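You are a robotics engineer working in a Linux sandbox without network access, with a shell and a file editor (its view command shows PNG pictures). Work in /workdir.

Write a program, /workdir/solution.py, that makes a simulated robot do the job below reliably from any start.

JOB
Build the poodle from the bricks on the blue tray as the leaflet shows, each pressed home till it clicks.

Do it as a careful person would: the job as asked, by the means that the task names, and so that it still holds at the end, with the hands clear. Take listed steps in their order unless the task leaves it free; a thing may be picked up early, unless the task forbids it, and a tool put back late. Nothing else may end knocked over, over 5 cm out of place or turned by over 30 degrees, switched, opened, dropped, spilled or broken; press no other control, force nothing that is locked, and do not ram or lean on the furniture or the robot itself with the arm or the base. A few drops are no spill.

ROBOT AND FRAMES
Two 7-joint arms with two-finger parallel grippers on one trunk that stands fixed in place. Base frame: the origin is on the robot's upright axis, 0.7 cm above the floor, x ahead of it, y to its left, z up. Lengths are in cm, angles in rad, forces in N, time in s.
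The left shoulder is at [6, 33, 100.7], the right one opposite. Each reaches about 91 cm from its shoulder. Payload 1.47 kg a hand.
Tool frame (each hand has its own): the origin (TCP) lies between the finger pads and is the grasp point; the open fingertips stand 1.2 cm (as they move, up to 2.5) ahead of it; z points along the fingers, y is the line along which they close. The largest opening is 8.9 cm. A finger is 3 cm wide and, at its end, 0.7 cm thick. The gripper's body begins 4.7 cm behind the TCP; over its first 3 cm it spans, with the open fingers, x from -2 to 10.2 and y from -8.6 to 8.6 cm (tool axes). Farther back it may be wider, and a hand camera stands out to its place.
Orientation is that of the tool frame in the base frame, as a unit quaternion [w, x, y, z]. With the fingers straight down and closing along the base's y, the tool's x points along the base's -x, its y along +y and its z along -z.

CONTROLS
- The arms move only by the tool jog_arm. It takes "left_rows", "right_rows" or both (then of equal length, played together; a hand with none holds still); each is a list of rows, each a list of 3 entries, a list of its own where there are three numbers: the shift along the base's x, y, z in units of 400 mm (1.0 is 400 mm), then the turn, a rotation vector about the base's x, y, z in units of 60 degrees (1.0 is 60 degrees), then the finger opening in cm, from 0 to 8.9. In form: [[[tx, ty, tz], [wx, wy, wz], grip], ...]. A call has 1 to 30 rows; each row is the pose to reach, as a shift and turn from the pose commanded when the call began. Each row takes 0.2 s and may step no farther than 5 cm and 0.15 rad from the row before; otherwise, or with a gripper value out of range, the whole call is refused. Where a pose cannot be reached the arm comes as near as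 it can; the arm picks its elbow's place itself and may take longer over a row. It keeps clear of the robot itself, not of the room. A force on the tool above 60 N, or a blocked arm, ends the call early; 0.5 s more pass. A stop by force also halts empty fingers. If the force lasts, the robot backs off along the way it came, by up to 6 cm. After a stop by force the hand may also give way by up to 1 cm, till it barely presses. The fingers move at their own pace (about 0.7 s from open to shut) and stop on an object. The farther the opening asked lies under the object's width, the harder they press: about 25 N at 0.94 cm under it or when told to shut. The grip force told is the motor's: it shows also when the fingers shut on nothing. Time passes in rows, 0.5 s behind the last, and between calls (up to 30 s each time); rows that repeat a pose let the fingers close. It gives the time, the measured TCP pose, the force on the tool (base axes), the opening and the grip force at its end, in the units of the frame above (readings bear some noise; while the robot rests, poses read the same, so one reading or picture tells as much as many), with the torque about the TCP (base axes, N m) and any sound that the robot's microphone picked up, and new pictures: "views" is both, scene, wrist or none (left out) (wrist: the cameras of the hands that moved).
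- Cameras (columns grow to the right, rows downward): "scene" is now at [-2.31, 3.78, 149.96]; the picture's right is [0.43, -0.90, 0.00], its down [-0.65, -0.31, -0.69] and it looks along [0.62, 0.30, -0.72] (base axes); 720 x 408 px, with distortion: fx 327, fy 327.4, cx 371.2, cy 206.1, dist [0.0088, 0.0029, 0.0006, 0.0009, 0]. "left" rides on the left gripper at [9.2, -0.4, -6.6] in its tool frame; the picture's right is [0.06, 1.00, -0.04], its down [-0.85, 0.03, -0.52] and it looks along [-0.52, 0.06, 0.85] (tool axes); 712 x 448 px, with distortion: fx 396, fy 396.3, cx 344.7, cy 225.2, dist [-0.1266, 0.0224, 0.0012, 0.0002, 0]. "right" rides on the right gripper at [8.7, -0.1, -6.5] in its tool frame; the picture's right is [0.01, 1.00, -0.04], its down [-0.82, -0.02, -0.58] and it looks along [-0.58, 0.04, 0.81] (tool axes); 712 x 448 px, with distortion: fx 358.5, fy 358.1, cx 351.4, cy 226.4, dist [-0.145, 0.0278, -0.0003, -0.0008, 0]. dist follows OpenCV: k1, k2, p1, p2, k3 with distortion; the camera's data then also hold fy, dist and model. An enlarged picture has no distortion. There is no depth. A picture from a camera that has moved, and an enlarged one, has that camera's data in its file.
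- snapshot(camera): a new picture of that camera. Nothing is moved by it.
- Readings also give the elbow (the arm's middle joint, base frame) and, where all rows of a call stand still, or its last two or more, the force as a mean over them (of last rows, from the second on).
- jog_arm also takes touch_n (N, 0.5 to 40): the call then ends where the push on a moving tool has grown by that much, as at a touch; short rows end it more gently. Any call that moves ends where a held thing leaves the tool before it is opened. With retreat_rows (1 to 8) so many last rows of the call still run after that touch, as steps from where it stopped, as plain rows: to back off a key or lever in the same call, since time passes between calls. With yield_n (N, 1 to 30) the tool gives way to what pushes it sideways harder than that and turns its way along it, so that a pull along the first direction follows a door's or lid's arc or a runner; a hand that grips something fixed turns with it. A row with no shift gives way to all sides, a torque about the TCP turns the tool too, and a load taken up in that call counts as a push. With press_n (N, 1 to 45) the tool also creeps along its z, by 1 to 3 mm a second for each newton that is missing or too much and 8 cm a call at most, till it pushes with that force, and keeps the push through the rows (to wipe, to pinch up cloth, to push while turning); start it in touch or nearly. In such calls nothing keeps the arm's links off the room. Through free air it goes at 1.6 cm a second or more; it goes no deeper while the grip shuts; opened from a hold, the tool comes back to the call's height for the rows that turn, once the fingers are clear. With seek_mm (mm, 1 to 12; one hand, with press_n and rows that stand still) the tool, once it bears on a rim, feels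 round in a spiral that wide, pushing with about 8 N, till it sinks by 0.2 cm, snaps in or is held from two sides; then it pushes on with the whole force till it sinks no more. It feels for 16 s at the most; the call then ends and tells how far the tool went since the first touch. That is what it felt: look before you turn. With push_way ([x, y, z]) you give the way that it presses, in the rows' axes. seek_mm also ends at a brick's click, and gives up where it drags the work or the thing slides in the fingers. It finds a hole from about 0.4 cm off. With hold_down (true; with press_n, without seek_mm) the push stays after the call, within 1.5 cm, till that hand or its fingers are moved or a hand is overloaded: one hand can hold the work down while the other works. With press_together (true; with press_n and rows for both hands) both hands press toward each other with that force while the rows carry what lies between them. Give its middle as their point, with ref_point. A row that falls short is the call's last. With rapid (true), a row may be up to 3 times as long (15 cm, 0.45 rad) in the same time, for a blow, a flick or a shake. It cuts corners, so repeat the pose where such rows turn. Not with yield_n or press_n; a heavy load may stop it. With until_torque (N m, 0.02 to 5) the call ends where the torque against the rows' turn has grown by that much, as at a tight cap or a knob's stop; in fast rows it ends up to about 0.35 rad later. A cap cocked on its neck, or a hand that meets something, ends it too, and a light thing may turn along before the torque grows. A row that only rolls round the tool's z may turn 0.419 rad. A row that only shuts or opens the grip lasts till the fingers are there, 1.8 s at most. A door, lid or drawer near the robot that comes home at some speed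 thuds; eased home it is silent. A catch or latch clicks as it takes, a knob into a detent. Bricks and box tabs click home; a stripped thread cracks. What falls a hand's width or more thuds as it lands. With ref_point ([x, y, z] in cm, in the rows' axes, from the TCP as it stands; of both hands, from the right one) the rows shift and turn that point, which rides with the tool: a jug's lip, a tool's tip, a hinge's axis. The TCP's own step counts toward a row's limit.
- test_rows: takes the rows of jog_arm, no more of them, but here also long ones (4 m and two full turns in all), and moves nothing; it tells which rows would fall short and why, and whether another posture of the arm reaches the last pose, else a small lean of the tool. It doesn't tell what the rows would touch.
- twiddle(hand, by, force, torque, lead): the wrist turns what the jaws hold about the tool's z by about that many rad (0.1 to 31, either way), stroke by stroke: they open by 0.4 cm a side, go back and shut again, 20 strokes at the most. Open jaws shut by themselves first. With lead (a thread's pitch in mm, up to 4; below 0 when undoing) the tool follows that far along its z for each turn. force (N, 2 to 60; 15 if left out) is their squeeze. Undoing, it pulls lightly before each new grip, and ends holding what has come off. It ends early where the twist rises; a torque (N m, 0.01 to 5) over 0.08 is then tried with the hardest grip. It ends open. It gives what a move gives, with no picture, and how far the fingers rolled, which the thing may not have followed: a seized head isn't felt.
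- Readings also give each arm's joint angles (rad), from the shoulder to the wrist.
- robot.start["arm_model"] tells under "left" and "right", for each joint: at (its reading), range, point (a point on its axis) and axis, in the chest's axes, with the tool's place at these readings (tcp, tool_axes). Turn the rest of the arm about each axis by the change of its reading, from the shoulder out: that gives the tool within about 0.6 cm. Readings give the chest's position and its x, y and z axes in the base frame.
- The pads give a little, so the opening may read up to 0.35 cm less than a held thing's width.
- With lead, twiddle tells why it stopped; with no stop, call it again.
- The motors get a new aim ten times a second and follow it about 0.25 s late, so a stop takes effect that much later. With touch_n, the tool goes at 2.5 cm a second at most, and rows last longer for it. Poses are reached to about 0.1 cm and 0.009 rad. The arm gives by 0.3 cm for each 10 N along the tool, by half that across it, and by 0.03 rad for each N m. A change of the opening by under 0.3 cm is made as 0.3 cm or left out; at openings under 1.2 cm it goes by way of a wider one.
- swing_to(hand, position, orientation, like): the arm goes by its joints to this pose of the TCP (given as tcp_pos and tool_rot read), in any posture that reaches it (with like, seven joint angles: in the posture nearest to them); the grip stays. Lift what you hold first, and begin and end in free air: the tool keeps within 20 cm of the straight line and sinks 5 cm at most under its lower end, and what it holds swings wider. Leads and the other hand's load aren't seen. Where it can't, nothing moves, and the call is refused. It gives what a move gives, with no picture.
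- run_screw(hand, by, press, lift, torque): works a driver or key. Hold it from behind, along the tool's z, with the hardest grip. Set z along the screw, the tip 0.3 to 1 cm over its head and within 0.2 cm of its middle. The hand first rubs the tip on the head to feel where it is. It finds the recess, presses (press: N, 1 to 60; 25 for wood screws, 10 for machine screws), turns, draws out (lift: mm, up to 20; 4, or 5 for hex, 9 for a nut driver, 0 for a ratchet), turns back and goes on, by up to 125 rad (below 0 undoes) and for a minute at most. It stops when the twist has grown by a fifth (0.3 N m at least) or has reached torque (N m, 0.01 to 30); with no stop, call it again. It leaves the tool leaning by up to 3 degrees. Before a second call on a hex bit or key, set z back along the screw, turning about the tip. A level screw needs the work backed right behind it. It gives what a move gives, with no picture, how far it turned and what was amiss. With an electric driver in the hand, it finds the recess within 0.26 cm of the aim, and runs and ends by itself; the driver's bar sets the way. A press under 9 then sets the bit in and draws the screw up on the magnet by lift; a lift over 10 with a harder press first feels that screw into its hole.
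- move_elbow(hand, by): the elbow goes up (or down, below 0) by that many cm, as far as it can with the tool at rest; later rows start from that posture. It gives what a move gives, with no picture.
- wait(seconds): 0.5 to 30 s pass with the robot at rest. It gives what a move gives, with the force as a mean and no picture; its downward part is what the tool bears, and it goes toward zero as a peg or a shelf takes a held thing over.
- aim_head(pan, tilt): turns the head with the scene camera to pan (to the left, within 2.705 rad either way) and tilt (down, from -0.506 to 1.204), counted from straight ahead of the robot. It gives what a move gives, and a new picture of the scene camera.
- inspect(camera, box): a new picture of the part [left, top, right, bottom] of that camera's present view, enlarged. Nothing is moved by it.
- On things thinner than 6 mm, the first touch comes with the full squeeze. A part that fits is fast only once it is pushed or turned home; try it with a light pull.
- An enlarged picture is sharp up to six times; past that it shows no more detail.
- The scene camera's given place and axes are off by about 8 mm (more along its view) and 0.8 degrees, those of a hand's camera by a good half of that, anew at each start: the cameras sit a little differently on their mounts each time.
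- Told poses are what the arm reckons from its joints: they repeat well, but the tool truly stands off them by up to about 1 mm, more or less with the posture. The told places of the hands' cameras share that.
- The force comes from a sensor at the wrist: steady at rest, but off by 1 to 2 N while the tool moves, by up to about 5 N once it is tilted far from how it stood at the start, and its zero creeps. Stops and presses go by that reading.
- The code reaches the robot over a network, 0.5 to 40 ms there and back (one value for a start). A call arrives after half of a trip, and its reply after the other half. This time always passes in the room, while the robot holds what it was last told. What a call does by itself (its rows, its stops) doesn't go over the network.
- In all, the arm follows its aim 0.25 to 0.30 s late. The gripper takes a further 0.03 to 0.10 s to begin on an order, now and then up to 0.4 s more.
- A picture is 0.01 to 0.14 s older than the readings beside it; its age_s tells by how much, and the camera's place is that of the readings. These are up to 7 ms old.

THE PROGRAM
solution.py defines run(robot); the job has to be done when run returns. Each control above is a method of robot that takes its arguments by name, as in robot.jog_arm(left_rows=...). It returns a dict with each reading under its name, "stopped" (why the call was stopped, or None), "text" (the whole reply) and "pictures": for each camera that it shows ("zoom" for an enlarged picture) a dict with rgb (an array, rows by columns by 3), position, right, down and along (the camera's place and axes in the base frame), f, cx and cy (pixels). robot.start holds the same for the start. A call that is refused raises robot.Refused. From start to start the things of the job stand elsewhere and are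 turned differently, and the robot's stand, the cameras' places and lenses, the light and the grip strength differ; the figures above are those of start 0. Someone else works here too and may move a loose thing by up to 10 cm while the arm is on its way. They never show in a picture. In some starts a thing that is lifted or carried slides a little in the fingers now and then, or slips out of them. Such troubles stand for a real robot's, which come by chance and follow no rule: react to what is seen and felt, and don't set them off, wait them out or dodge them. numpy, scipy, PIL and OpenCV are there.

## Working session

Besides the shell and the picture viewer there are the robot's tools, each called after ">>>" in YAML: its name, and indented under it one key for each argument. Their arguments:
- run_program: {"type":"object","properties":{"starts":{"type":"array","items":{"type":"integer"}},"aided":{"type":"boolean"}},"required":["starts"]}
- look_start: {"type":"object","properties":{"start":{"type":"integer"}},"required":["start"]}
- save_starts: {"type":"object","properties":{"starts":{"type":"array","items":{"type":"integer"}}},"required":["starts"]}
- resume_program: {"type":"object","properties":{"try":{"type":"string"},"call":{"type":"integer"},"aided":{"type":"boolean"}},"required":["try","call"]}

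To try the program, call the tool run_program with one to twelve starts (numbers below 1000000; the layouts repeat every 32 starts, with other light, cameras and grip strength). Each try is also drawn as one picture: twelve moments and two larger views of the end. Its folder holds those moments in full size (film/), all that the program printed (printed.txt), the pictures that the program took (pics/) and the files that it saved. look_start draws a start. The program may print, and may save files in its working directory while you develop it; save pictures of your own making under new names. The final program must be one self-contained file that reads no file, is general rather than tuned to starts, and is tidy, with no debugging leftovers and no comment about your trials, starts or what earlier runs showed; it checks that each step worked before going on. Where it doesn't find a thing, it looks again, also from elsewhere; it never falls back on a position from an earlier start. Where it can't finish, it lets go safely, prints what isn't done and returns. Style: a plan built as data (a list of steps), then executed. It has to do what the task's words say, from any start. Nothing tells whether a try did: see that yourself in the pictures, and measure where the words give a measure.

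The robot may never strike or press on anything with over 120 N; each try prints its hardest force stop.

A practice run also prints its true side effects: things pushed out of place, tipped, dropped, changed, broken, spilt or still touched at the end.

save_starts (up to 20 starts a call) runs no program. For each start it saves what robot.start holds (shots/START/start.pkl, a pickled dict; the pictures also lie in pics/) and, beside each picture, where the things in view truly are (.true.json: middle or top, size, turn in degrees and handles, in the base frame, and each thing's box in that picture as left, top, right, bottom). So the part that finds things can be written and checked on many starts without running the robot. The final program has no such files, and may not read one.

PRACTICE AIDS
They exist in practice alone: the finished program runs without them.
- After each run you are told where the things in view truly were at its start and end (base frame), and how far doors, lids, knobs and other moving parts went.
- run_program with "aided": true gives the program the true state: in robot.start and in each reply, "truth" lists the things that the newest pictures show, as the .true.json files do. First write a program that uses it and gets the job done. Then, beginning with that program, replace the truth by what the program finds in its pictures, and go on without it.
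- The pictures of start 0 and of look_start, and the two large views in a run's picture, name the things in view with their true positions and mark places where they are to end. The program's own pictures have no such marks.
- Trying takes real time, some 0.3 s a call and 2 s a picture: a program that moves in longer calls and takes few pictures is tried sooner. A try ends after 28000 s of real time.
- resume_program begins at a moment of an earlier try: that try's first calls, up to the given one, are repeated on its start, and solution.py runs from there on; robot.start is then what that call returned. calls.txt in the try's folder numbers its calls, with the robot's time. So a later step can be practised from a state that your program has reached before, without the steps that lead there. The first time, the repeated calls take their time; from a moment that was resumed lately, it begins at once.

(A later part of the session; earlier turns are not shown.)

```bash
cd /workdir && sed -n 420,905p solution.py
```

```text
ANYHOW = (1, 1, 1, 0.1, 0.1, 0.2)


def tint_of(log_colours):
    return log_colours[..., [0, 2]] - log_colours[..., 1:2]


def colour_names(log_colours, tray_colour):
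    gaps = tint_of(log_colours - tray_colour)[..., None, :] - np.array(list(TINTS.values()))
    return np.array(list(TINTS))[np.linalg.norm(gaps, axis=-1).argmin(-1)]


def rectangles(mask, xy, speck=3):
    """For each patch of the mask, largest first: the pose (x along its length) and half sizes of its outline."""
    mask = cv2.morphologyEx(mask.astype(np.uint8), cv2.MORPH_OPEN, np.ones((speck, speck), np.uint8))
    count, labels, stats, _ = cv2.connectedComponentsWithStats(cv2.dilate(mask, np.ones((3, 3), np.uint8)))
    found = []
    for label in sorted(range(1, count), key=lambda i: -stats[i, cv2.CC_STAT_AREA])[:12]:
        centre, size, degrees = cv2.minAreaRect(xy[(labels == label) & (mask > 0)].astype(np.float32))
        found.append((pose((*centre, 0), np.radians(degrees + 90 * (size[1] > size[0]))), np.sort(size)[::-1] / 2))
    return found


def facing(frame, yaw):
    """The frame, turned half round if that brings it nearer to the yaw."""
    return frame @ pose(yaw=np.pi * (abs(wrap(yaw_of(frame) - yaw)) > np.pi / 2))


def find_tray_and_plate(view, height):
    """The outlines (frame, half sizes) of the blue tray and the green plate, were they at that height."""
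    plane = pose(at_height(view.eye[:2] + 30 * view.frame[:2, 2], height))
    flat, valid, xy = view.flatten(plane, (36, 50), 0.2)
    flat = cv2.GaussianBlur(flat, (0, 0), 1)
    blueness = flat[..., 2] - flat[..., 0]
    blue = valid & (blueness > np.percentile(blueness[valid], [25, 90]).mean())
    for tray, tray_half in rectangles(blue, xy, 7)[:1]:
        inside = valid & (Solid(tray, tray_half, -1, 1).distance(at_height(xy, 0)) < 0)
        green = inside & (colour_names(flat, np.median(flat[inside & blue], 0)) == "green")
        for plate, half in rectangles(green, xy):
            if 4 < half[0] < 14 and 1.8 < half[0] / half[1] < 3.3:
                return [(facing(plane @ frame, -np.pi / 2), size) for frame, size in ((tray, tray_half), (plate, half))]
    raise Trouble("the blue tray with the green base plate is not in sight")


def rescaled(frame, eye, factor):
    """The frame moved along its line of sight to that many times its distance."""
    return pose((frame[:3, 3] - eye) * (factor - 1)) @ frame


def measure_bare_plate(view, guess):
    """The base plate's pose from a rough guess; the spacing of its studs tells its distance."""
    tops = raised(guess, BASE.top)
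    xy, _, _ = find_studs(view, tops, BASE.half + 1, 0.4)
    gaps = np.linalg.norm(xy[None] - xy[:, None], axis=2)
    gaps = gaps[np.abs(gaps - PITCH) < 0.3]
    if len(gaps) > 20:
        guess = raised(rescaled(tops, view.eye, PITCH / gaps.mean()), -BASE.top)
    return fit_model(view, [Piece(BASE, np.eye(4))], guess, ANYHOW)


def fit_model(view, pieces, guess, freedom):
    """The pose of the base plate with what is built on it; it fits nearly as well a stud to either side."""
    studded = [piece for piece in pieces if not piece.kind.smooth]
    guesses = [guess] + [snap_to_studs(view, piece.moved(guess)) @ inverse(piece.frame)
                         for piece in {studded[0], studded[-1]}]
    fit = best_of(fit_pose([view], pieces, frame, freedom) for frame in guesses)
    for _ in range(6):
        rival = best_of(fit_pose([view], pieces, fit.frame @ pose((x * PITCH, y * PITCH, 0)), freedom, (0.04,))
                        for x, y in ((1, 0), (-1, 0), (0, 1), (0, -1)))
        if rival.score < fit.score + 0.01 * fit.edges:
            break
        fit = fit_pose([view], pieces, rival.frame, freedom)
    return fit


def best_of(fits):
    return max(fits, key=lambda fit: fit.score)


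def measure(view, piece, freedom):
    """The pose of a single piece that lies about where it is expected."""
    alone = [Piece(piece.kind, np.eye(4))]
    if piece.kind.smooth:
        return fit_pose([view], alone, piece.frame, freedom, (0.3, 0.2, 0.1, 0.06, 0.04, 0.04))
    return fit_pose([view], alone, snap_to_studs(view, piece), freedom)


def corners(piece, margin):
    return piece.bounds().corners(margin)


def offset_between(piece, frame):
    """How far a corner of the piece would move at most, were it put at that frame."""
    return np.linalg.norm(corners(piece, 0) - corners(Piece(piece.kind, frame), 0), axis=1).max()


def in_plain_sight(view, points):
    hidden = any(solid.hides(points, view.eye, 0.1).any() for solid in view.blockers)
    return view.shows(view.project(points)).all() and not hidden


def shows_smooth_face(view, frame):
    """Whether the tile at that frame has its even top upward, rather than its hollow."""
    return view.flatten(raised(frame, TILE.top), TILE.half - 0.2, 0.1)[0].mean(2).std() < 0.14


def find_loose_pieces(view, tray, area, half):
    """The pieces that stand on the tray within the area, a frame on its floor with these half sizes."""
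    flat, valid, xy = view.flatten(raised(area, PLATE / 2), half, 0.08)
    floor = apply(area, at_height(xy, 0))
    valid &= tray.distance(floor) < 0
    tray_colour = np.median(flat[valid], 0)
    found = []

    def keep(kind, fit):
        outline = apply(fit.frame, at_height((kind.half + 0.7) * SQUARE, kind.top))
        searched = (np.abs(apply(inverse(area), outline)[:, :2]) < half - 0.5).all()
        if fit.support > 0.55 and searched and in_plain_sight(view, outline):
            found.append(Piece(kind, fit.frame))

    for kinds in ((PINK_2X6, PINK_2X3, PINK_2X2, WHITE_2X3, ROUND), (TEAL_2X2,)):
        studs, strength, colours = find_studs(view, raised(area, kinds[0].top), half, 0.33)
        names = colour_names(colours, tray_colour)
        for kind in kinds:
            pool = np.flatnonzero(names == kind.colour)
            for score, frame, used in stud_patterns(kind, studs[pool], strength[pool]):
                complete = len(used) >= 0.9 * len(kind.studs) and (names[pool[used]] == kind.colour).all()
                if complete and score > 0.4:
                    keep(kind, fit_pose([view], [Piece(kind, np.eye(4))], area @ frame, ON_TRAY))
                    names[pool[used]] = "taken"
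    flat = cv2.GaussianBlur(flat, (0, 0), 1)
    dark = valid & (colour_names(flat, tray_colour) == "white") & ((flat - tray_colour)[..., 2] < -0.4)
    for frame, size in rectangles(dark, xy, 5):
        if np.abs(size - TILE.half - 0.1).max() < 0.45:
            fit = measure(view, Piece(TILE, area @ frame), ON_TRAY)
            if shows_smooth_face(view, fit.frame):
                keep(TILE, fit)
    return found


# ---------------------------------------------------------------- finding a piece that has fallen


class Outline:
    """What a view says about a stray piece's outline: +1 where its colour shows, -1 where not, 0 where unknown."""
    SHRINK = 2

    def __init__(self, view, kind, tray, known):
        self.view = copy(view)
        self.view.blockers = view.blockers + [piece.bounds() for piece in known if piece.kind != BASE]
        image = cv2.GaussianBlur(view.log, (0, 0), 1)[::self.SHRINK, ::self.SHRINK]
        self.votes = np.zeros(image.shape[:2], np.float32)
        usable = self.cover(tray.corners()) & ~self.cover(*(solid.corners(0.5) for solid in view.blockers))
        tray_colour = np.median(image[usable] if usable.any() else image[0], 0)
        names = colour_names(image, tray_colour)
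        match = (names == kind.colour) | ((names == "white") & (image.max(2) > OVEREXPOSED))
        if kind.colour == "black":
            grey = np.linalg.norm(tint_of(image - tray_colour) - TINTS["white"], axis=2) < 0.13
            match = (image - tray_colour)[..., 2] < np.select([grey, names == "blue"], [-0.5, -0.8], -9)
        alike = self.cover(*(corners(piece, 0.2) for piece in known if piece.kind.colour == kind.colour))
        hiding = self.cover(*(corners(piece, 0.1) for piece in known if piece.kind != BASE))
        self.votes[usable & match & ~alike] = 1
        self.votes[usable & ~match & ~hiding] = -1

    def cover(self, *bodies):
        """The pixels behind convex bodies, each given by its corners."""
        mask = np.zeros(self.votes.shape, np.uint8)
        for points in bodies:
            pixels = np.clip(self.view.project(points) / self.SHRINK, -2000, 2000)
            cv2.fillConvexPoly(mask, cv2.convexHull(np.int32(16 * pixels)), 1, shift=4)
        return mask > 0

    def votes_near(self, points, radius):
        blur = radius * self.view.scale_at(points.mean((0, 1))) / self.SHRINK
        pixels = np.float32(self.view.project(points) / self.SHRINK)
        return cv2.remap(cv2.GaussianBlur(self.votes, (0, 0), min(blur, 12)), pixels, None, cv2.INTER_LINEAR)


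def likeliest_place(outlines, kind, tray, ruled_out):
    """The lowest point over the tray, outside these solids, on which the views agree best; and their votes for it."""
    xy = np.stack(np.meshgrid(*(np.arange(-h, h, 0.4) for h in tray.half)), -1)
    points = np.vstack([apply(tray.frame, at_height(xy, z)) for z in np.arange(0.4, 15, 0.6)])
    votes = sum(outline.votes_near(points, kind.top / 3) for outline in outlines)
    for solid in ruled_out:
        votes[solid.distance(points) < 0] = -np.inf
    best = np.argmax(votes - 0.02 * points[..., 2])
    return points.reshape(-1, 3)[best], votes.flat[best]


def fit_fallen_piece(outlines, kind, place):
    """The pose of a piece that lies near the place on any of its faces: first by outline, then by edges."""
    middle, hull = pose((0, 0, -kind.top / 2)), kind.hull
    views, alone = [outline.view for outline in outlines], [Piece(kind, np.eye(4))]

    def votes(frame):
        return sum(outline.votes[outline.cover(apply(frame @ middle, hull))].sum() for outline in outlines)

    def climb(frame, steps, axes):
        best = votes(frame)
        for step, axis, way in product(steps, np.eye(6)[:axes], (-1, 1)):
            moved = frame @ pose(way * step * axis[:3], turn=0.5 * way * step * axis[3:])
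            best, frame = max((best, frame), (votes(moved), moved), key=lambda option: option[0])
        return frame

    frames = []
    for face in ((0, 0, 0), (np.pi, 0, 0), (np.pi / 2, 0, 0), (0, np.pi / 2, 0)):
        yaws = np.arange(0, 2 * np.pi if np.pi / 2 in face else kind.symmetry, np.pi / 8)
        rough = sorted((climb(pose(place, yaw) @ pose(turn=face), (0.8, 0.8, 0.4, 0.2), 3) for yaw in yaws), key=votes)
        frames += rough[-2:] + [climb(frame, (0.4, 0.3, 0.3, 0.2, 0.2, 0.1, 0.1, 0.05), 6) for frame in rough[-4:]]
    most = max(map(votes, frames))
    fits = [fit_pose(views, alone, frame @ middle, ANYHOW, (0.3, 0.2, 0.16, 0.1, 0.06, 0.04))
            for frame in frames if votes(frame) >= min(0.8 * most, most)]
    shares = np.array([votes(fit.frame @ inverse(middle)) for fit in fits]) / max(most, 1)
    return best_of(fit for fit, share in zip(fits, shares) if share > shares.max() - 0.12)


# ---------------------------------------------------------------- the hand

FINGERS_DOWN = pose(turn=(0, np.pi, 0))
SHOULDER = np.array([6.0, 33.0, 100.7])
WRIST_MIDDLE = -2.6
ELBOW_INWARD = [-1.15, -0.8, 0.6, 1.85, 0.45, 2.0, 2.5]
ARM_REACH, WRIST_BACK, WRIST_ASIDE = 63.6, 24.7, 7.6
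MOST_ELBOW_BEND, LEAST_WRIST_BEND = 2.75, 0.55
ARM_BEND = 0.01
WIDE_OPEN = 8.9


def fingertip(opening):
    """How far the fingertips stand ahead of the TCP; they swing on a link as they close."""
    return np.sqrt(5.5 ** 2 - (opening / 2 - 0.9) ** 2) - 3.0


def finger_solids(tool, opening):
    tip, solids = fingertip(opening), []
    for side in (-1, 1):
        for thickness, end in ((0.7, tip), (1.15, tip - 1.6)):
            middle = tool @ pose((0, side * (opening + thickness) / 2, 0))
            solids.append(Solid(middle, np.array([1.55, thickness / 2]), -4.7, end))
    return solids


def finger_points(opening):
    """Points on the fingers, in the tool frame."""
    tip = fingertip(opening)
    return np.array([[x, side * (opening / 2 + out), tip - up] for x in np.linspace(-1.5, 1.5, 7) for side in (-1, 1)
                     for out, up in ((0, 0), (0.7, 0), (0.7, 0.9), (0, 1.6), (1.1, 1.6), (1.3, 3))])


def body_points(opening):
    """Points on the gripper's links, camera, housing and wrist, in the tool frame."""
    links = [[x, side * (4.3 + opening / 2), z] for x in (-2, 2) for side in (-1, 1) for z in (-4.5, -8)]
    camera = [[x, y, z] for x in (5, 8.5, 12) for y in np.linspace(-4.5, 4.5, 5) for z in (-4.5, -11)]
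    wrist = [[x, y, z] for x, y in 5.5 * RING[::2] for z in (-11, -28)]
    return np.array(links + camera + wrist)


def tool_pose(position, heading, lean=(0, 0, 0)):
    """Fingers down; at heading 0 the camera is on the robot's side of them."""
    return pose(position, turn=lean) @ pose(yaw=heading) @ FINGERS_DOWN


def drawn_back(tool, distance):
    return tool @ pose((0, 0, -distance))


def lean_of(tool):
    axis = np.cross([0, 0, -1], tool[:3, 2])
    return axis / np.sinc(np.arccos(np.clip(-tool[2, 2], -1, 1)) / np.pi)


def bearing(position):
    return np.arctan2(position[1] - SHOULDER[1], position[0] - SHOULDER[0])


def twist_of(tool):
    """How far the last wrist joint stands from its middle."""
    return wrap(yaw_of(pose(turn=-lean_of(tool)) @ tool @ FINGERS_DOWN) - bearing(tool[:3, 3]) - WRIST_MIDDLE)


def heading_of(tool):
    """The tool's heading, unwrapped to the turn that the wrist can make."""
    return bearing(tool[:3, 3]) + WRIST_MIDDLE + twist_of(tool)


def overreach(tool):
    """By how much the wrist would lie beyond the arm's easy reach."""
    out = apply(tool, (0, 0, -WRIST_BACK)) - SHOULDER
    along = out @ tool[:3, 2]
    return np.hypot(np.sqrt(out @ out - along ** 2) - WRIST_ASIDE, along) - ARM_REACH


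def within_reach(tool, pivot=None):
    """The pose, leaning toward the shoulder about the pivot as far as it must to be reached."""
    pivot = tool[:3, 3] if pivot is None else pivot
    axis = np.cross(pivot - SHOULDER, (0, 0, 1))
    nod = pose(pivot, turn=0.02 * axis / np.linalg.norm(axis)) @ pose(-pivot)
    for _ in range(30):
        if overreach(tool) < -1:
            break
        tool = nod @ tool
    return tool


def lookout(position, heading=0.0):
    """A pose there whose camera looks along the heading, as nearly as the wrist allows."""
    return within_reach(tool_pose(position, min(wrap(heading), bearing(position) + 0.2)))


class Chain:
    """The left arm's joints, from the robot's own model of them."""

    def __init__(self, start):
        model = start["arm_model"]["left"]
        self.chest = pose(start["chest position"])
        self.chest[:3, :3] = np.transpose(start["chest axes"])
        self.rest, self.limits = np.array(model["at"]), np.array(model["range"])
        self.limits[3, 1], self.limits[5, 0] = MOST_ELBOW_BEND, LEAST_WRIST_BEND
        self.points, self.axes = np.array(model["point"]), np.array(model["axis"])
        self.tool = pose(model["tcp"])
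        self.tool[:3, :3] = np.transpose(model["tool_axes"])

    def forward(self, angles):
        """The tool's pose, the elbow's position, and how the tool moves (m, rad) with each joint."""
        turns = Rotation.from_rotvec(self.axes * (angles - self.rest)[:, None]).as_matrix()
        frame, link, points, axes = self.chest, np.eye(4), [], []
        for turn, point, axis in zip(turns, self.points, self.axes):
            points.append(apply(frame, point))
            axes.append(frame[:3, :3] @ axis)
            link[:3, :3], link[:3, 3] = turn, point - turn @ point
            frame = frame @ link
        tool = frame @ self.tool
        return tool, points[3], np.c_[np.cross(axes, tool[:3, 3] - points) / 100, axes].T

    def follow(self, angles, goal):
        """The joints after a jog to a nearby pose, which changes them as little as it can."""
        for _ in range(2):
            tool, _, jacobian = self.forward(angles)
            gap = np.r_[(goal - tool)[:3, 3] / 100, turn_of(goal @ inverse(tool))]
            angles = angles + jacobian.T @ np.linalg.solve(jacobian @ jacobian.T + 1e-4 * np.eye(6), gap)
        return angles

    def swivels(self, angles):
        """Postures with the same tool pose and the elbow higher or lower on its side."""
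        tool, postures = self.forward(angles)[0], [angles]
        for up in (-1, 1):
            posture = angles
            for _ in range(8):
                idle = 0.15 * np.linalg.svd(self.forward(posture)[2])[2][-1]
                posture = max((self.follow(posture + way * idle, tool) for way in (-1, 1)),
                              key=lambda option: up * self.forward(option)[1][2])
                postures.append(posture)
        return postures

    def leeway(self, angles, poses):
        """The least margin along a jog: the elbow is to stay high and inward, and each joint within its limits."""
        margins = []
        for goal in poses:
            angles = self.follow(angles, goal)
            elbow = self.forward(angles)[1] - SHOULDER
            inward = np.cross(goal[:3, 3] - SHOULDER, (0, 0, 1))
            margins += [elbow @ inward / np.linalg.norm(inward) - 7, elbow[1] + 25, elbow[2] - 10,
                        30 * (np.min([angles - self.limits[:, 0], self.limits[:, 1] - angles]) - 0.05)]
        return min(margins)


class Hand:
    """The left arm with its gripper and camera."""

    def __init__(self, robot):
        self.robot, self.reading = robot, robot.start
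        self.chain = Chain(robot.start)
        self.commanded, self.samples = self.frame, 1
        self.sounds = Counter()
        self.grip = WIDE_OPEN
        self.correction = np.eye(4)
        self.lens = self.look()
        self.mount = inverse(self.frame) @ self.lens.told

    def call(self, control, **arguments):
        try:
            return getattr(self.robot, control)(**arguments)
        except self.robot.Refused as refusal:
            raise Trouble(f"{control} was refused: {refusal}") from refusal

    @property
    def frame(self):
        w, x, y, z = self.reading["left_tool_rot"]
        return pose(self.position, turn=Rotation.from_quat([x, y, z, w]).as_rotvec())

    @property
    def position(self):
        return np.array(self.reading["left_tcp_pos"], float)

    @property
    def opening(self):
        return self.reading["left_gripper_width"]

    @property
    def angles(self):
        return np.array(self.reading["left_joint angles"])

    def note(self, reading, goal=None):
        """Keeps a reading. Each lies a little off the commanded pose, so that is averaged over free moves."""
        self.reading = reading
        self.sounds.update(sound for sound in ("click", "pop") if sound in str(reading.get("heard")))
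        if goal is None or reading["stopped"] or np.linalg.norm(self.position - goal[:3, 3]) > 0.2:
            self.commanded, self.samples = self.frame, 1
        else:
            self.samples = min(self.samples + 1, 8)
            miss = inverse(goal) @ self.frame
            self.commanded = goal @ pose(miss[:3, 3] / self.samples, turn=turn_of(miss) / self.samples)

    def path(self, goals, stride=4.0):
        """Poses, a row apart, from where the tool is through the goals."""
        knots = [np.r_[tool[:3, 3], heading_of(tool), lean_of(tool)] for tool in [self.commanded, *goals]]
        poses = []
        for a, b in zip(knots, knots[1:]):
            count = int(max(np.linalg.norm((b - a)[:3]) / stride, np.linalg.norm((b - a)[3:]) / 0.13)) + 1
            poses += [tool_pose(knot[:3], knot[3], knot[4:]) for knot in np.linspace(a, b, count + 1)[1:]]
        return poses

    def move(self, *goals, grip=None, stride=4.0, rest=0, **options):
        """Goes through the goals, or stays without any; tells why it was stopped, if it was."""
        self.grip = self.grip if grip is None else min(grip, WIDE_OPEN)
        poses = self.path(goals, stride) or [self.commanded]
        poses += poses[-1:] * rest
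        for part in np.array_split(np.array(poses), len(poses) // 24 + 1):
            rows = [[((goal - self.commanded)[:3, 3] / 40).tolist(),
                     (turn_of(goal @ inverse(self.commanded)) * 3 / np.pi).tolist(), float(self.grip)] for goal in part]
            self.note(self.call("jog_arm", left_rows=rows, **options),
                      part[-1] if goals and "press_n" not in options else None)
            if self.reading["stopped"]:
                break
        return self.reading["stopped"]

    def glide(self, *goals, **options):
        """A move that is to meet nothing."""
        stopped = self.move(*goals, **options)
        if stopped:
            raise Trouble(stopped)

    def push_down(self, force, rest=3):
        """Presses with that force; the arm bends outward under the load, which the rows make up for."""
        bend = ARM_BEND * (force - self.reading["left_wrist_force"][2])
        goal = pose(-bend * pose(yaw=bearing(self.position))[:3, 0]) @ self.commanded
        self.move(goal, stride=abs(bend) / 2.5 + 0.001, rest=rest, press_n=force, yield_n=1.5, push_way=[0, 0, -1])

    def ease_off(self):
        self.push_down(2, rest=2)

    def tuck_in_elbow(self):
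        tool = lookout(self.position)
        x, y, z, w = Rotation.from_matrix(tool[:3, :3]).as_quat().tolist()
        self.note(self.call("swing_to", hand="left", position=tool[:3, 3].tolist(), orientation=[w, x, y, z],
                            like=ELBOW_INWARD))

    def mind_elbow(self, poses):
        """Raises or lowers the elbow if it would stray on the way through these poses."""
        chain, angles = self.chain, self.angles
        if chain.leeway(angles, poses) < 0:
            best = max(chain.swivels(angles), key=lambda posture: chain.leeway(posture, poses))
            rise = chain.forward(best)[1][2] - chain.forward(angles)[1][2]
            if abs(rise) > 0.5:
                self.note(self.call("move_elbow", hand="left", by=float(rise)))

    def look(self, points=None, blockers=()):
        """A picture from the hand's camera, enlarged to the given points if there are any."""
        if points is None:
            return View(self.call("snapshot", camera="left")["pictures"]["left"], self.correction)
        self.lens.frame = self.frame @ self.mount @ self.correction
        pixels = self.lens.project(points)
        low = np.clip(pixels.min(0), 0, self.lens.size - 60)
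        high = np.clip(pixels.max(0), low + 60, self.lens.size)
        reply = self.call("inspect", camera="left", box=[*low.tolist(), *high.tolist()])
        view = View(reply["pictures"]["zoom"], self.correction, blockers)
        view.blockers += finger_solids(self.frame_in(view), self.opening)
        return view

    def frame_in(self, view):
        """The tool's pose at the moment of a picture."""
        return view.told @ inverse(self.mount)


def park_right_hand(robot):
    """Moves the right hand aside if it stands where the left one is to work."""
```

```bash
cd /workdir && sed -n 905,1280p solution.py
```

```text
    """Moves the right hand aside if it stands where the left one is to work."""
    shift = np.array([0, min(-36 - robot.start["right_tcp_pos"][1], 0), 0])
    if shift.any():
        rise = np.array([0, 0, max(121 - robot.start["right_tcp_pos"][2], 0)])
        shifts = np.r_[np.linspace(0, rise, 6), np.linspace(rise, rise + shift, 16)]
        robot.jog_arm(right_rows=[[(row / 40).tolist(), [0, 0, 0], WIDE_OPEN] for row in shifts])

# ---------------------------------------------------------------- the plan


def column_x(column):
    """Where a stud column lies along the base plate; they count from 0 at the tail's end."""
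    return (column - (BASE.columns - 1) / 2) * PITCH


@dataclass(frozen=True)
class Step:
    """One piece of the leaflet: where it sits, how many studs it takes, and where a finger can press on it."""
    part: str
    kind: Kind
    column: float
    level: float
    studs: int = 4
    press_at: tuple = (0,)
    crosswise: bool = False
    stand_off: float = 0.0

    @property
    def seat(self):
        return pose((column_x(self.column), 0, self.level), np.pi / 2 * self.crosswise)


PLAN = [
    Step("hind paw", ROUND, 1.5, PLATE),
    Step("front paw", ROUND, 5.5, PLATE),
    Step("hind leg", PINK_2X2, 1.5, PLATE + BRICK),
    Step("front leg", PINK_2X2, 5.5, PLATE + BRICK),
    Step("body", PINK_2X6, 3.5, PLATE + 2 * BRICK, studs=8, press_at=(0, -2, 2)),
    Step("tail", ROUND, 1.5, PLATE + 3 * BRICK),
    Step("chest", WHITE_2X3, 5.0, PLATE + 3 * BRICK, studs=6),
    Step("collar", TEAL_2X2, 5.5, PLATE + 4 * BRICK),
    Step("head", PINK_2X3, 6.0, 2 * PLATE + 4 * BRICK, press_at=(-0.5,)),
    Step("topknot", ROUND, 5.5, 2 * PLATE + 5 * BRICK),
    Step("nose", TILE, 7.0, 2 * PLATE + 5 * BRICK, studs=2, press_at=(0.6,), crosswise=True, stand_off=0.3),
]

# ---------------------------------------------------------------- choosing a grasp

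JAW_PLAY = 0.9
NO_ROOM = 30
MOST_LEAN = 1.1


def clearance(points, solids):
    return min([solid.distance(points).min() for solid in solids], default=9)


def squeeze_cost(gap, wanted):
    """Grows gently as a gap falls under what is wanted, and steeply once it is gone."""
    return 3 * max(1 - gap / wanted, 0) ** 2 + NO_ROOM * (gap < 0)


def strain(tool):
    """The cost of a pose near the end of the wrist's turn or of the arm's reach."""
    return squeeze_cost(2.85 - abs(twist_of(tool)), 0.4) + squeeze_cost(-overreach(tool), 0.3)


def cheapest(options, *costs):
    """The option with the least sum of costs, and that sum; later costs are worked out only while it can win."""
    best, least = None, np.inf
    for total, option in sorted(((costs[0](option), option) for option in options), key=lambda pair: pair[0]):
        for cost in costs[1:]:
            total += cost(option) if total < least else 0
        if total < least:
            best, least = option, total
    return best, least


@dataclass
class Grasp:
    """The tool's pose at a piece, the piece as it then lies in the tool frame, and its width between the jaws."""
    piece: Piece
    tool: np.ndarray
    held: Piece
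    width: float
    cost: float


def upright_grasps(piece):
    """The ways to take a standing piece by its sides, with the fingertips clear of the studs it is to go on."""
    kind = piece.kind
    tip_height = 0.8 if kind.height > PLATE else 0.1
    for degrees in range(0, 360, 15 if kind.round else 90):
        across = degrees % 180 == 0
        width, length = 2 * (kind.half[::-1] if across else kind.half)
        for shift in (0, -0.2 * length, 0.2 * length) if width < 6 else ():
            for lean in (0, -0.08, 0.08, -0.16, 0.16, -0.28, 0.28):
                tips = pose(yaw=np.radians(degrees)) @ pose((shift, 0, tip_height + 1.5 * abs(np.sin(lean))))
                hold = drawn_back(tips @ pose(turn=(0, lean, 0)) @ FINGERS_DOWN, fingertip(width))
                cost = 8 * abs(lean) + 1.2 * (shift != 0) + 1.0 * (degrees % 90 != 0) + 1.0 * (abs(width - 3.2) > 1)
                for turn in np.arange(0, 6.2, kind.symmetry):
                    yield Grasp(piece, piece.frame @ pose(yaw=turn) @ hold, Piece(kind, inverse(hold)), width, cost)


def rescue_grasps(piece):
    """The ways to take a piece that lies anyhow, by any two faces that stand more or less on end."""
    kind, axes = piece.kind, piece.frame[:3, :3].T
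    if kind.round:
        level = piece.frame @ pose(yaw=np.arctan2(axes[1, 2], axes[0, 2]))
        axes = np.vstack([RING[:12:2] @ level[:3, :2].T, axes[2]])
    for closing in np.vstack([axes, -axes]):
        width = np.ptp(piece.hull @ closing)
        if width > 6 or abs(closing[2]) > 0.72:
            continue
        square = (tool_pose(piece.middle, np.arctan2(-closing[0], closing[1]))
                  @ pose(turn=(-np.arcsin(closing[2]), 0, 0)))
        for lean, shift, depth in product((0, 0.2, -0.2, -0.44), np.linspace(-1.65, 1.65, 23),
                                          kind.top * np.linspace(-0.15, 0.25, 5)):
            tool = square @ pose(turn=(0, lean, 0)) @ pose((shift, 0, depth - fingertip(width)))
            covered = min(depth, 1.5 - abs(shift)) / kind.top
            cost = squeeze_cost(covered + 0.2, 0.4) + 0.3 * abs(shift) + 2 * abs(lean) + 3 * abs(closing[2])
            yield Grasp(piece, tool, piece.moved(inverse(tool)), width, cost)


def stance(held, opening):
    """The tool's pose that rests the held piece on the origin, as nearly upright as the hand can lean."""
    righting = -lean_of(FINGERS_DOWN @ held.frame @ FINGERS_DOWN)
    righting *= MOST_LEAN / max(np.linalg.norm(righting), MOST_LEAN)
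    fingers, body = finger_points(opening), body_points(opening)
    for share in np.linspace(1, 0, 12):
        tool = tool_pose((0, 0, 0), 0, share * righting)
        piece = held.moved(tool)
        tool = pose(-at_height(piece.middle[:2], piece.hull[:, 2].min())) @ tool
        if apply(tool, fingers)[:, 2].min() > -0.15 and apply(tool, body)[:, 2].min() > 1:
            break
    return tool


# ---------------------------------------------------------------- building

HOVER, POISE = 4.2, 0.7
WALL_BEYOND_TRAY = 4.2
PUSH_PER_STUD, MOST_PUSH = (3.4, 5.2), 15
TAMP_PER_STUD, MOST_TAMP = (7, 10), 44
STUD_SEARCH = [0.05 * np.sqrt(k) * np.array([np.cos(2.4 * k), -np.sin(2.4 * k), 0]) for k in range(9)]
ATTEMPTS = 8


class Builder:
    def __init__(self, robot):
        self.hand = Hand(robot)
        self.tray = None
        self.base = None
        self.built = [Piece(BASE, np.eye(4))]
        self.loose = []
        self.held = None
        self.laid_on = False

    # -- what is known

    @property
    def floor(self):
        return self.tray.frame[2, 3]

    @property
    def steps_left(self):
        return PLAN[len(self.built) - 1:]

    def missing(self):
        return Counter(step.kind for step in self.steps_left) - Counter(piece.kind for piece in self.loose)

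    def stands(self, piece):
        return piece.tilt < 0.1 and piece.position[2] < self.floor + 0.35

    def model(self):
        return [piece.moved(self.base) for piece in self.built]

    def model_solids(self):
        return [piece.bounds() for piece in self.model()]

    def known_solids(self):
        return self.model_solids() + [piece.bounds() for piece in self.loose]

    def model_corners(self, margin):
        return np.vstack([corners(piece, margin) for piece in self.model()])

    @property
    def safe_height(self):
        return max(self.model_corners(0)[:, 2].max() + 5, self.base[2, 3] + 8)

    def rim_solids(self):
        (x, y), t = self.tray.half, TRAY_RIM_WIDTH / 2
        return [Solid(self.tray.frame @ pose((side * a, side * b, 0)), np.array(half), -1, TRAY_RIM_HEIGHT)
                for side in (-1, 1) for a, b, half in ((x - t, 0, (t, y)), (0, y - t, (x, t)))]

    def wall_gap(self, points):
        return apply(inverse(self.tray.frame), points)[:, 0].min() + self.tray.half[0] + WALL_BEYOND_TRAY

    # -- moving about

    def off_the_wall(self, tool):
        if self.tray is None:
            return tool
        lacking = 1 - self.wall_gap(apply(tool, body_points(self.hand.opening)))
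        return pose(self.tray.frame[:3, 0] * max(lacking, 0)) @ tool

    def route(self, goals, headroom=0):
        """Poses that rise clear of the model and cross to the goals, at a height where nothing is in the way."""
        safe = self.safe_height + headroom
        lifted = [within_reach(raised(tool, safe - tool[2, 3])) for tool in (self.hand.frame, goals[0])
                  if tool[2, 3] < safe - 0.5]
        poses = self.hand.path([*lifted, *goals])
        return [self.off_the_wall(tool) for tool in poses[:-1]] + poses[-1:]

    def travel(self, *goals, headroom=0, **options):
        poses = self.route(goals, headroom)
        self.hand.mind_elbow(poses)
        self.hand.glide(*poses, rest=1, **options)

    def overview(self):
        """A wide picture of the whole tray."""
        self.travel(lookout(apply(self.base, (0, -5, 33)), yaw_of(self.base) + np.pi / 2), grip=WIDE_OPEN)
        return self.hand.look()

    # -- getting ready

    def find_plate_roughly(self):
        start = self.hand.position
        for shift in ((0, 0, 0), (0, -12, 6), (-6, -6, 10), (8, -18, 8)):
            if any(shift):
                self.hand.glide(lookout(start + shift), grip=WIDE_OPEN, rest=1)
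            view = self.hand.look()
            try:
                _, (frame, half) = find_tray_and_plate(view, start[2] - 28)
            except Trouble:
                continue
            return raised(rescaled(frame, view.eye, BASE.half[0] / half[0]), -PLATE)
        raise Trouble("the blue tray with the green base plate was not found")

    def sight_plate(self):
        view = self.hand.look(self.model_corners(1.5))
        fit = measure_bare_plate(view, self.base)
        if fit.support < 0.5:
            raise Trouble("the base plate's studs are not where its outline was")
        self.base = fit.frame
        return view.told, inverse(view.frame) @ fit.frame

    def feel_floor(self):
        """The height of the tray's floor, from a touch on the base plate's studs."""
        hand, jaws = self.hand, 3 * PITCH - 0.7
        touch = tool_pose(apply(self.base, (0, 0, BASE.top + fingertip(jaws))), yaw_of(self.base))
        hand.glide(raised(touch, 1.6), grip=jaws)
        felt = hand.move(raised(touch, -1.6), stride=0.15, touch_n=3)
        floor = hand.position[2] - fingertip(jaws) - BASE.top
        hand.move(raised(hand.frame, 10), grip=WIDE_OPEN, stride=2, rest=1)
        if not felt:
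            raise Trouble("the base plate was not felt")
        return floor

    def calibrate(self):
        """Finds the camera's true place on the hand from views of the plate from all sides."""
        wide = self.overview()
        self.base = raised(find_tray_and_plate(wide, self.base[2, 3] + PLATE)[1][0], -PLATE)
        self.sight_plate()
        sights = []
        for x, y, turn in ((0, 2, 1.3), (1.5, 0, -np.pi), (0, -2, -np.pi / 2), (-1.5, 0, 0)):
            self.travel(tool_pose(apply(self.base, (x, y, 11)), yaw_of(self.base) + turn))
            sights.append(self.sight_plate())
        floor = self.feel_floor()
        sights.append(self.sight_plate())

        def misfit(values):
            correction, plate = pose(values[:3], turn=values[3:6]), pose((*values[6:8], floor), values[8])
            errors = [inverse(plate) @ told @ correction @ seen for told, seen in sights]
            return np.r_[np.ravel([(error[:3, 3] / 0.06, turn_of(error) / 0.003) for error in errors]),
                         values[:3] / 0.5, values[3:6] / 0.01]

        result = least_squares(misfit, np.r_[np.zeros(6), self.base[:2, 3], yaw_of(self.base)])
        if np.abs(result.fun).max() > 5:
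            raise Trouble("the views of the base plate do not agree")
        self.hand.correction = pose(result.x[:3], turn=result.x[3:6])
        self.base = pose((*result.x[6:8], floor), result.x[8])
        wide.frame = wide.told @ self.hand.correction
        (frame, half), _ = find_tray_and_plate(wide, floor + TRAY_RIM_HEIGHT / 2)
        self.tray = Solid(raised(frame, -TRAY_RIM_HEIGHT / 2), half, -0.1, TRAY_RIM_HEIGHT)

    def get_ready(self):
        if self.base is None:
            self.hand.tuck_in_elbow()
            self.base = self.find_plate_roughly()
        self.calibrate()

    # -- finding the pieces

    def scan(self, area, half):
        """Looks at a part of the tray and notes the pieces there."""
        outline = np.r_[at_height(half * RING[::6], 0), at_height(half * RING[::6], ROUND.top)]
        view = self.hand.look(apply(area, outline), self.model_solids())
        found = find_loose_pieces(view, self.tray, area, half + 4)
        found = [piece for piece in found if clearance(piece.position, self.model_solids()[:1]) > 0.5]
        self.loose = found + [old for old in self.loose if clearance(old.position, [p.bounds() for p in found]) > 0.5]
        return view

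    def survey(self):
        """Looks over the tray, part by part, till every piece that is still needed has been seen."""
        quarter, views = self.tray.half / 2, []
        for parts in (((-1, -1), (1, -1), (1, 1), (-1, 1)), ((-1, 0), (1, 0), (0, 0.6), (0, -1))):
            areas = [self.tray.frame @ pose((*(quarter - 0.5) * part, 0)) for part in parts]
            while areas and self.missing():
                areas.sort(key=lambda frame: -np.linalg.norm(frame[:3, 3] - self.hand.position))
                area = areas.pop()
                position = apply(area, (-0.3 * apply(inverse(self.tray.frame), area[:3, 3])[0], -4, 28))
                self.travel(lookout(position, yaw_of(area) + np.pi / 2), grip=WIDE_OPEN)
                views.append(self.scan(area, quarter + (5, 4)))
        return views

    def look_round(self, points):
        """Views of the points from four sides."""
        over, views = at_height(points[:, :2].mean(0), max(self.floor + 17, self.safe_height + 4)), []
        for twist in np.pi / 4 * np.array([3, 1, -1, -3]) * np.sign(twist_of(self.hand.frame)):
            tool = tool_pose(over, bearing(over) + WRIST_MIDDLE + twist) @ pose((4, 0, 0))
            self.travel(self.off_the_wall(within_reach(tool)), grip=WIDE_OPEN)
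            views.append(self.hand.look(points))
        return views

    def outlines(self, kind, views):
        return [Outline(view, kind, self.tray, self.model() + self.loose) for view in views]

    def examine(self, kind, spot):
        """Looks at a spot from four sides: the piece of that kind if one lies there anyhow, and the views."""
        views = self.look_round(spot + np.vstack([at_height((kind.half[0] + 4) * RING, z) for z in (-2, 2)]))
        outlines = self.outlines(kind, views)
        place, votes = likeliest_place(outlines, kind, self.tray, self.known_solids())
        if votes > 1.5:
            fit = fit_fallen_piece(outlines, kind, place)
            if fit.support > 0.3 and fit.edges > 150:
                return Piece(kind, fit.frame), views
        return None, views

    def find_fallen(self, kind, views):
        """A piece of that kind that the survey missed: where its colour shows in the views, a closer look is taken."""
        ruled_out = self.known_solids()
        for _ in range(3):
            spot, _ = likeliest_place(self.outlines(kind, views), kind, self.tray, ruled_out)
            piece, closer = self.examine(kind, spot)
            if piece:
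                return piece
            views = views + closer
            ruled_out.append(Solid(pose(spot), np.full(2, 2.0), -2, 2))
        return None

    def take_stock(self):
        """Finds the pieces that are still needed, and stands any that has fallen on the tray again."""
        for _ in range(5):
            views = self.survey()
            if self.missing():
                views += self.look_round(self.model_corners(3))
            fallen = next(filter(None, (self.find_fallen(kind, views) for kind in self.missing())), None)
            if not fallen:
                return
            if self.stands(fallen):
                self.loose.append(fallen)
            else:
                self.make_room(fallen)
        raise Trouble("a fallen piece does not stand up")

    def look_closely(self, piece, heading):
        """Goes over a piece and measures it and its neighbours; if it isn't seen from there, looks from all sides."""
        over = tool_pose(piece.position + (0, 0, 14), heading)
        self.travel(self.off_the_wall(within_reach(over, piece.position)), grip=6.0)
        self.loose.remove(piece)
        area = pose(at_height(piece.position[:2], self.floor), heading)
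        known = self.loose
        self.scan(area, np.full(2, piece.kind.half[0] + 3.5))
        same = [other for other in self.loose if other.kind == piece.kind and other not in known]
        if same:
```

```bash
cd /workdir && sed -n 1280,1700p solution.py
```

```text
        if same:
            return min(same, key=lambda other: np.linalg.norm(other.position - piece.position))
        found, _ = self.examine(piece.kind, piece.middle)
        if not found or np.linalg.norm(found.middle - piece.middle) > 3:
            raise Trouble(f"the {piece.kind.name} is no longer where it was")
        self.loose.append(found)
        return found

    # -- picking up

    def obstacles(self, around):
        near = [piece for piece in self.loose if 0 < np.linalg.norm(piece.position - around.position) < 18]
        return [piece.bounds() for piece in near] + self.rim_solids() + self.model_solids()

    def crowding(self, tool, opening, obstacles):
        """The cost of the hand standing there; beyond the tray are a wall, the leaflet and toys."""
        body = apply(tool, body_points(opening))
        right, far = apply(inverse(self.tray.frame), body).max(0)[:2] - self.tray.half
        return (squeeze_cost(clearance(apply(tool, finger_points(opening)), obstacles), 0.6)
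                + squeeze_cost(clearance(body, obstacles), 2) + squeeze_cost(self.wall_gap(body), 1.5)
                + squeeze_cost(4 - right, 3) + squeeze_cost(7.5 - far, 4))

    def hidden_share(self, piece, tool):
        """How much of the piece the model hides from the camera."""
        eye = (tool @ self.hand.mount)[:3, 3]
        return np.mean(np.any([solid.hides(corners(piece, 0), eye, -0.5) for solid in self.model_solids()], 0))

    def placing_cost(self, seat, tool, opening):
        """The fingers need room on the model, and the camera a free view, best from the tail's side."""
        return (squeeze_cost(clearance(apply(tool, finger_points(opening)), self.model_solids()[1:]) + 0.1, 0.4)
                + 4 * self.hidden_share(seat, tool) + 0.3 * (tool[:3, 0] @ self.base[:3, 0] + 1) + strain(tool))

    def best_grasp(self, grasps, obstacles, *other_costs):
        grasp, cost = cheapest(grasps, lambda way: way.cost, lambda way: strain(way.tool), *other_costs,
                               lambda way: self.crowding(way.tool, way.width + JAW_PLAY, obstacles))
        return replace(grasp, cost=cost)

    def choose_grasp(self, piece, step):
        """The hold that leaves most room, both where the piece stands and on the model."""
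        seat = Piece(step.kind, self.base @ step.seat)

        def at_seat(grasp):
            tool = seat.frame @ inverse(grasp.held.frame)
            turn = abs(heading_of(tool) - heading_of(grasp.tool))
            return self.placing_cost(seat, tool, grasp.width + JAW_PLAY) + 0.1 * turn

        return self.best_grasp(upright_grasps(piece), self.obstacles(piece), at_seat,
                               lambda grasp: 8 * self.hidden_share(piece, grasp.tool))

    def choose_rescue(self, piece):
        """The hold by which a piece is best moved and turned toward upright, if there is room for any."""

        def tilt_left(grasp):
            return 15 * max(grasp.held.moved(stance(grasp.held, grasp.width + JAW_PLAY)).tilt - least_tilt, 0)

        least_tilt = max(piece.tilt - np.pi / 2, 0)
        floor = Solid(self.tray.frame, self.tray.half, -5, 0)
        return self.best_grasp(rescue_grasps(piece), self.obstacles(piece) + [floor], tilt_left)

    def select(self, step):
        """Finds the piece of the step's kind that is easiest to take, and how to take it."""
        self.take_stock()
        grasps = [self.choose_grasp(piece, step) for piece in self.loose if piece.kind == step.kind]
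        if not grasps:
            raise Trouble(f"no {step.kind.name} is to be seen on the tray")
        grasp = min(grasps, key=lambda option: option.cost)
        return self.choose_grasp(self.look_closely(grasp.piece, heading_of(grasp.tool)), step)

    def make_room(self, piece):
        """Moves a piece that can't be used as it lies, or else a neighbour that hems it in, to a free spot."""
        for other in sorted({piece, *self.loose}, key=lambda loose: np.linalg.norm(loose.middle - piece.middle))[:3]:
            grasp = self.choose_rescue(other)
            if grasp.cost < NO_ROOM:
                return self.relocate(grasp)
        raise Trouble(f"there is no room for the fingers beside the {piece.kind.name}")

    def fetch(self, step):
        for _ in range(3):
            grasp = self.select(step)
            if grasp.cost < NO_ROOM and self.stands(grasp.piece):
                return self.pick_up(grasp)
            self.make_room(grasp.piece)
        raise Trouble(f"the {step.kind.name} can't be taken in the way that its seat needs")

    def approach(self, grasp):
        """Brings the open fingers over the piece, higher than any brick."""
        depth = fingertip(grasp.width) - grasp.held.hull[:, 2].min()
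        above = drawn_back(grasp.tool, depth + ROUND.top - grasp.piece.kind.top + 0.5)
        self.travel(within_reach(raised(above, 5)), above, grip=grasp.width + JAW_PLAY)
        return above

    def close_on(self, grasp):
        """Takes the piece; a flat one as low as can be, so the fingertips feel for the tray first."""
        hand, goal = self.hand, grasp.tool
        feel = grasp.piece.kind.height == PLATE and self.stands(grasp.piece)
        touched = hand.move(raised(goal, -0.6 * feel), stride=0.3, touch_n=3)
        short = hand.position[2] - goal[2, 3]
        if short > 0.2:
            raise Trouble("the fingertips met something beside the piece")
        if touched:
            swing = max(fingertip(grasp.width) - fingertip(grasp.width + JAW_PLAY), 0)
            hand.move(raised(goal, short + swing + 0.1))
        hand.move(grip=0)
        if abs(hand.opening - grasp.width) > 0.35:
            raise Trouble("the fingers did not close on the piece")
        held = grasp.held.moved(inverse(hand.frame) @ goal)
        self.held = held.moved(pose((0, -held.middle[1], 0)))

    def pick_up(self, grasp):
        piece, above = grasp.piece, self.approach(grasp)
        self.loose.remove(piece)
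        fit = measure(self.hand.look(corners(piece, 1), self.model_solids()), piece, ON_TRAY)
        if fit.support < 0.45 or offset_between(piece, fit.frame) > 0.35:
            raise Trouble(f"the {piece.kind.name} is no longer where it was")
        self.close_on(grasp)
        self.hand.glide(above)

    def relocate(self, grasp):
        piece = grasp.piece
        self.loose = [other for other in self.loose if other is not piece]
        self.approach(grasp)
        self.close_on(grasp)
        if clearance(piece.middle, self.model_solids()) < piece.kind.top and self.lifts_model():
            self.laid_on = True
            self.let_go()
            raise Trouble(f"the {piece.kind.name} clings to the model")
        self.set_down()

    def set_down(self):
        """Rests the held piece on a free spot of the tray, as nearly upright as the hand can turn it."""
        held, hand, opening = self.held, self.hand, self.hand.opening + JAW_PLAY
        headroom, postures = held.kind.half[0], hand.chain.swivels(hand.angles)[::2]

        def room(tool):
            piece = held.moved(tool)
            obstacles = self.obstacles(piece)
            wrist = min(clearance(drawn_back(tool, back)[:3, 3], self.model_solids()) - back / 2
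                        for back in (WRIST_BACK / 2, WRIST_BACK))
            return (self.crowding(tool, opening, obstacles) + squeeze_cost(wrist, 2)
                    + 2 * squeeze_cost(clearance(piece.hull, obstacles) - 1, 3)
                    + 0.02 * np.linalg.norm(piece.position - self.tray.frame[:3, 3]))

        def posture(tool):
            poses = self.route([tool], headroom)[::-3][::-1]
            return 0.5 * max(min(1 - hand.chain.leeway(angles, poses) for angles in postures), 0)

        resting = stance(held, opening)
        spots = product(range(-18, 19, 3), range(-11, 11, 3), np.arange(8) * np.pi / 4)
        tool, cost = cheapest((self.tray.frame @ pose((x, y, 0), yaw) @ resting for x, y, yaw in spots),
                              lambda tool: strain(tool) + room(tool), posture)
        self.travel(raised(tool, 3), headroom=headroom)
        hand.move(raised(tool, -1), stride=0.3, touch_n=3)
        self.let_go()

    def let_go(self):
        self.held = None
        self.hand.move(grip=self.hand.opening + JAW_PLAY)
        self.hand.move(drawn_back(self.hand.frame, 5))

    # -- putting on

    def look(self, points, blockers=()):
        """An enlarged picture in which the held piece, too, is known to be in the way."""
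        return self.hand.look(points, [*blockers, *([self.held.moved(self.hand.frame).bounds()] if self.held else [])])

    def measure_held(self):
        view = self.hand.look(corners(self.held.moved(self.hand.frame), 1.2), self.model_solids())
        tool, kind = self.hand.frame_in(view), self.held.kind
        freedom = (0.3, 0.3, 0.05, 0.02, 0.02, 0.02) if kind.smooth else ANYHOW
        fit = measure(view, self.held.moved(tool), freedom)
        if fit.support < 0.45:
            raise Trouble("the piece does not sit in the fingers as it should")
        self.held = Piece(kind, inverse(tool) @ fit.frame)

    def look_at_model(self, *ignored):
        """Measures where the model stands, since it slides on the tray as it is worked on."""
        fit = fit_model(self.look(self.model_corners(0.7), ignored), self.built, self.base, ON_TRAY)
        if fit.support < 0.55:
            raise Trouble("the model is not where it was")
        self.base = fit.frame

    def find_model_again(self):
        wide = self.overview()
        try:
            self.look_at_model()
        except Trouble:
            outline = find_tray_and_plate(wide, self.floor + PLATE)[1][0]
            self.base = facing(raised(outline, -PLATE), yaw_of(self.base))
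            self.look_at_model()

    def aim(self, step, offset):
        """The tool's pose that holds the piece so far from its seat."""
        return self.base @ pose(offset) @ step.seat @ inverse(self.held.frame)

    def line_up(self, step):
        """Brings the held piece just over its studs, by the camera."""
        self.travel(self.aim(step, (step.stand_off, 0, HOVER)))
        self.measure_held()
        self.look_at_model()
        self.hand.glide(*(self.aim(step, (step.stand_off, 0, height)) for height in (HOVER - 0.5, POISE)),
                        stride=0.5, rest=1, touch_n=4)
        self.measure_held()

    def press_on(self, step, offset):
        """Presses the piece till it clicks, but no harder than the grip bears; tells whether it took the studs."""
        hand, home = self.hand, self.aim(step, offset)
        hand.sounds["click"] = 0
        hand.move(*[raised(home, POISE)] * 2, raised(home, -0.3), stride=0.1, touch_n=3)
        for force in PUSH_PER_STUD:
            if not hand.sounds["click"]:
                hand.push_down(min(force * step.studs, MOST_PUSH))
        hand.ease_off()
        return hand.position[2] < home[2, 3] + 0.31

    def lifts_model(self):
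        """Draws the piece up a little; if the model clings to it, puts both down again."""
        hand = self.hand
        hand.glide(raised(hand.frame, 1.3), stride=0.5)
        view = self.look(self.model_corners(1))
        fit = best_of(fit_model(view, self.built, raised(self.base, height), ON_TRAY) for height in (0, 1.2))
        lifted = fit.support < 0.55 or fit.frame[2, 3] > self.floor + 0.5
        if lifted:
            hand.move(raised(hand.frame, -1.5), stride=0.2, touch_n=3)
        return lifted

    def put_on(self, step):
        """Tries again a little to the side rather than force the piece onto the tops of the studs."""
        for offset in STUD_SEARCH:
            self.line_up(step)
            if self.press_on(step, offset) or self.lifts_model():
                break
        self.laid_on = True
        self.let_go()

    # -- pressing home

    def tamp(self, pieces, column, force):
        """Presses with shut fingers on the highest of the pieces at that column."""
        hand, x = self.hand, column_x(column)
        top = max(piece.position[2] + piece.kind.top for piece in pieces
                  if piece.bounds().distance((x, 0, piece.position[2])) < 0.5)
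        tool = tool_pose(apply(self.base, (x, 0, top + fingertip(0))), yaw_of(self.base))
        self.travel(raised(tool, 2), grip=0)
        if not hand.move(raised(tool, -0.5), stride=0.25, touch_n=3):
            raise Trouble("the model was not felt under the fingers")
        hand.push_down(min(force, MOST_TAMP), rest=5)
        hand.ease_off()
        hand.move(raised(hand.frame, 1))
        hand.move(raised(hand.frame, 3), grip=6.0)

    def look_at_seat(self, step):
        """How far off its seat the step's piece is seen."""
        seated = Piece(step.kind, step.seat)
        self.look_at_model(seated.moved(self.base).bounds())
        view = self.hand.look(corners(seated.moved(self.base), 2), self.model_solids())
        fit = best_of(measure(view, seated.moved(raised(self.base, height)), ON_TRAY if step.kind.smooth else ANYHOW)
                      for height in (0, 0.35))
        offset = offset_between(seated.moved(self.base), fit.frame)
        if fit.support < 0.45:
            self.laid_on = False
            raise Trouble("the piece is not on its seat")
        return offset

    def press_home(self, step):
        """Sees that the piece is home, and presses it down from above if it is not or has not clicked."""
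        seated = Piece(step.kind, step.seat)
        offset = self.look_at_seat(step)
        for force, shift in product(TAMP_PER_STUD, step.press_at):
            if offset < 0.7 and (offset > 0.18 or not self.hand.sounds["click"]):
                self.tamp([seated], step.column + shift, force * step.studs)
                offset = self.look_at_seat(step)
        self.laid_on = False
        if offset > 0.25:
            raise Trouble("the piece does not go home")
        self.built.append(seated)

    def mend(self, step):
        """After the pop of a joint that came undone, presses on the newest piece and then over each paw."""
        sounds = self.hand.sounds
        if sounds["pop"]:
            self.tamp(self.built, step.column + step.press_at[0], PUSH_PER_STUD[-1] * step.studs)
            pops = sounds["pop"]
            for paw in PLAN[:2]:
                self.look_at_model()
                self.tamp(self.built, paw.column, TAMP_PER_STUD[-1] * paw.studs)
            sounds["pop"] -= pops
            self.look_at_model()
        if sounds["pop"]:
            raise Trouble("a joint came undone again")

    # -- the whole job

    def carry_out(self, step):
        if step in self.steps_left:
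            if self.laid_on:
                self.travel(tool_pose(apply(self.base @ step.seat, (0, 0, 9)), yaw_of(self.base)))
            else:
                self.fetch(step)
                self.put_on(step)
            self.press_home(step)
        self.mend(step)

    def empty_hand(self):
        """Stands the piece on the tray if the fingers still hold it, and opens them."""
        if self.held:
            self.hand.move(rest=4)
        if self.held and self.hand.opening > 0.3:
            self.set_down()
        else:
            self.let_go()

    def start_afresh(self):
        """Empties the hand, takes it clear of the model, and sees where the model stands."""
        hand = self.hand
        self.empty_hand()
        self.loose = []
        if self.tray:
            if hand.chain.leeway(hand.angles, [hand.frame]) < -7:
                hand.move(raised(hand.frame, max(self.safe_height + 12 - hand.position[2], 0)))
                hand.tuck_in_elbow()
            self.find_model_again()

    def insist(self, what, action, *arguments):
        """Does the action, and starts it over after any trouble."""
        for attempt in range(ATTEMPTS):
            try:
                if attempt:
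                    self.start_afresh()
                return action(*arguments)
            except Trouble as trouble:
                print(f"{what}: {trouble}")
        raise Trouble(f"{what} failed {ATTEMPTS} times")


def run(robot):
    park_right_hand(robot)
    builder = Builder(robot)
    to_do = list(PLAN)
    try:
        builder.insist("getting ready", builder.get_ready)
        while to_do:
            builder.insist(to_do[0].part, builder.carry_out, to_do[0])
            to_do.pop(0)
    except Trouble as trouble:
        print(f"Giving up: {trouble}.")
    try:
        builder.start_afresh()
    except Trouble as trouble:
        print(f"The last look at the model failed: {trouble}.")
    print(f"Not done: {', '.join(step.part for step in to_do)}." if to_do else "All pieces are pressed home.")
```

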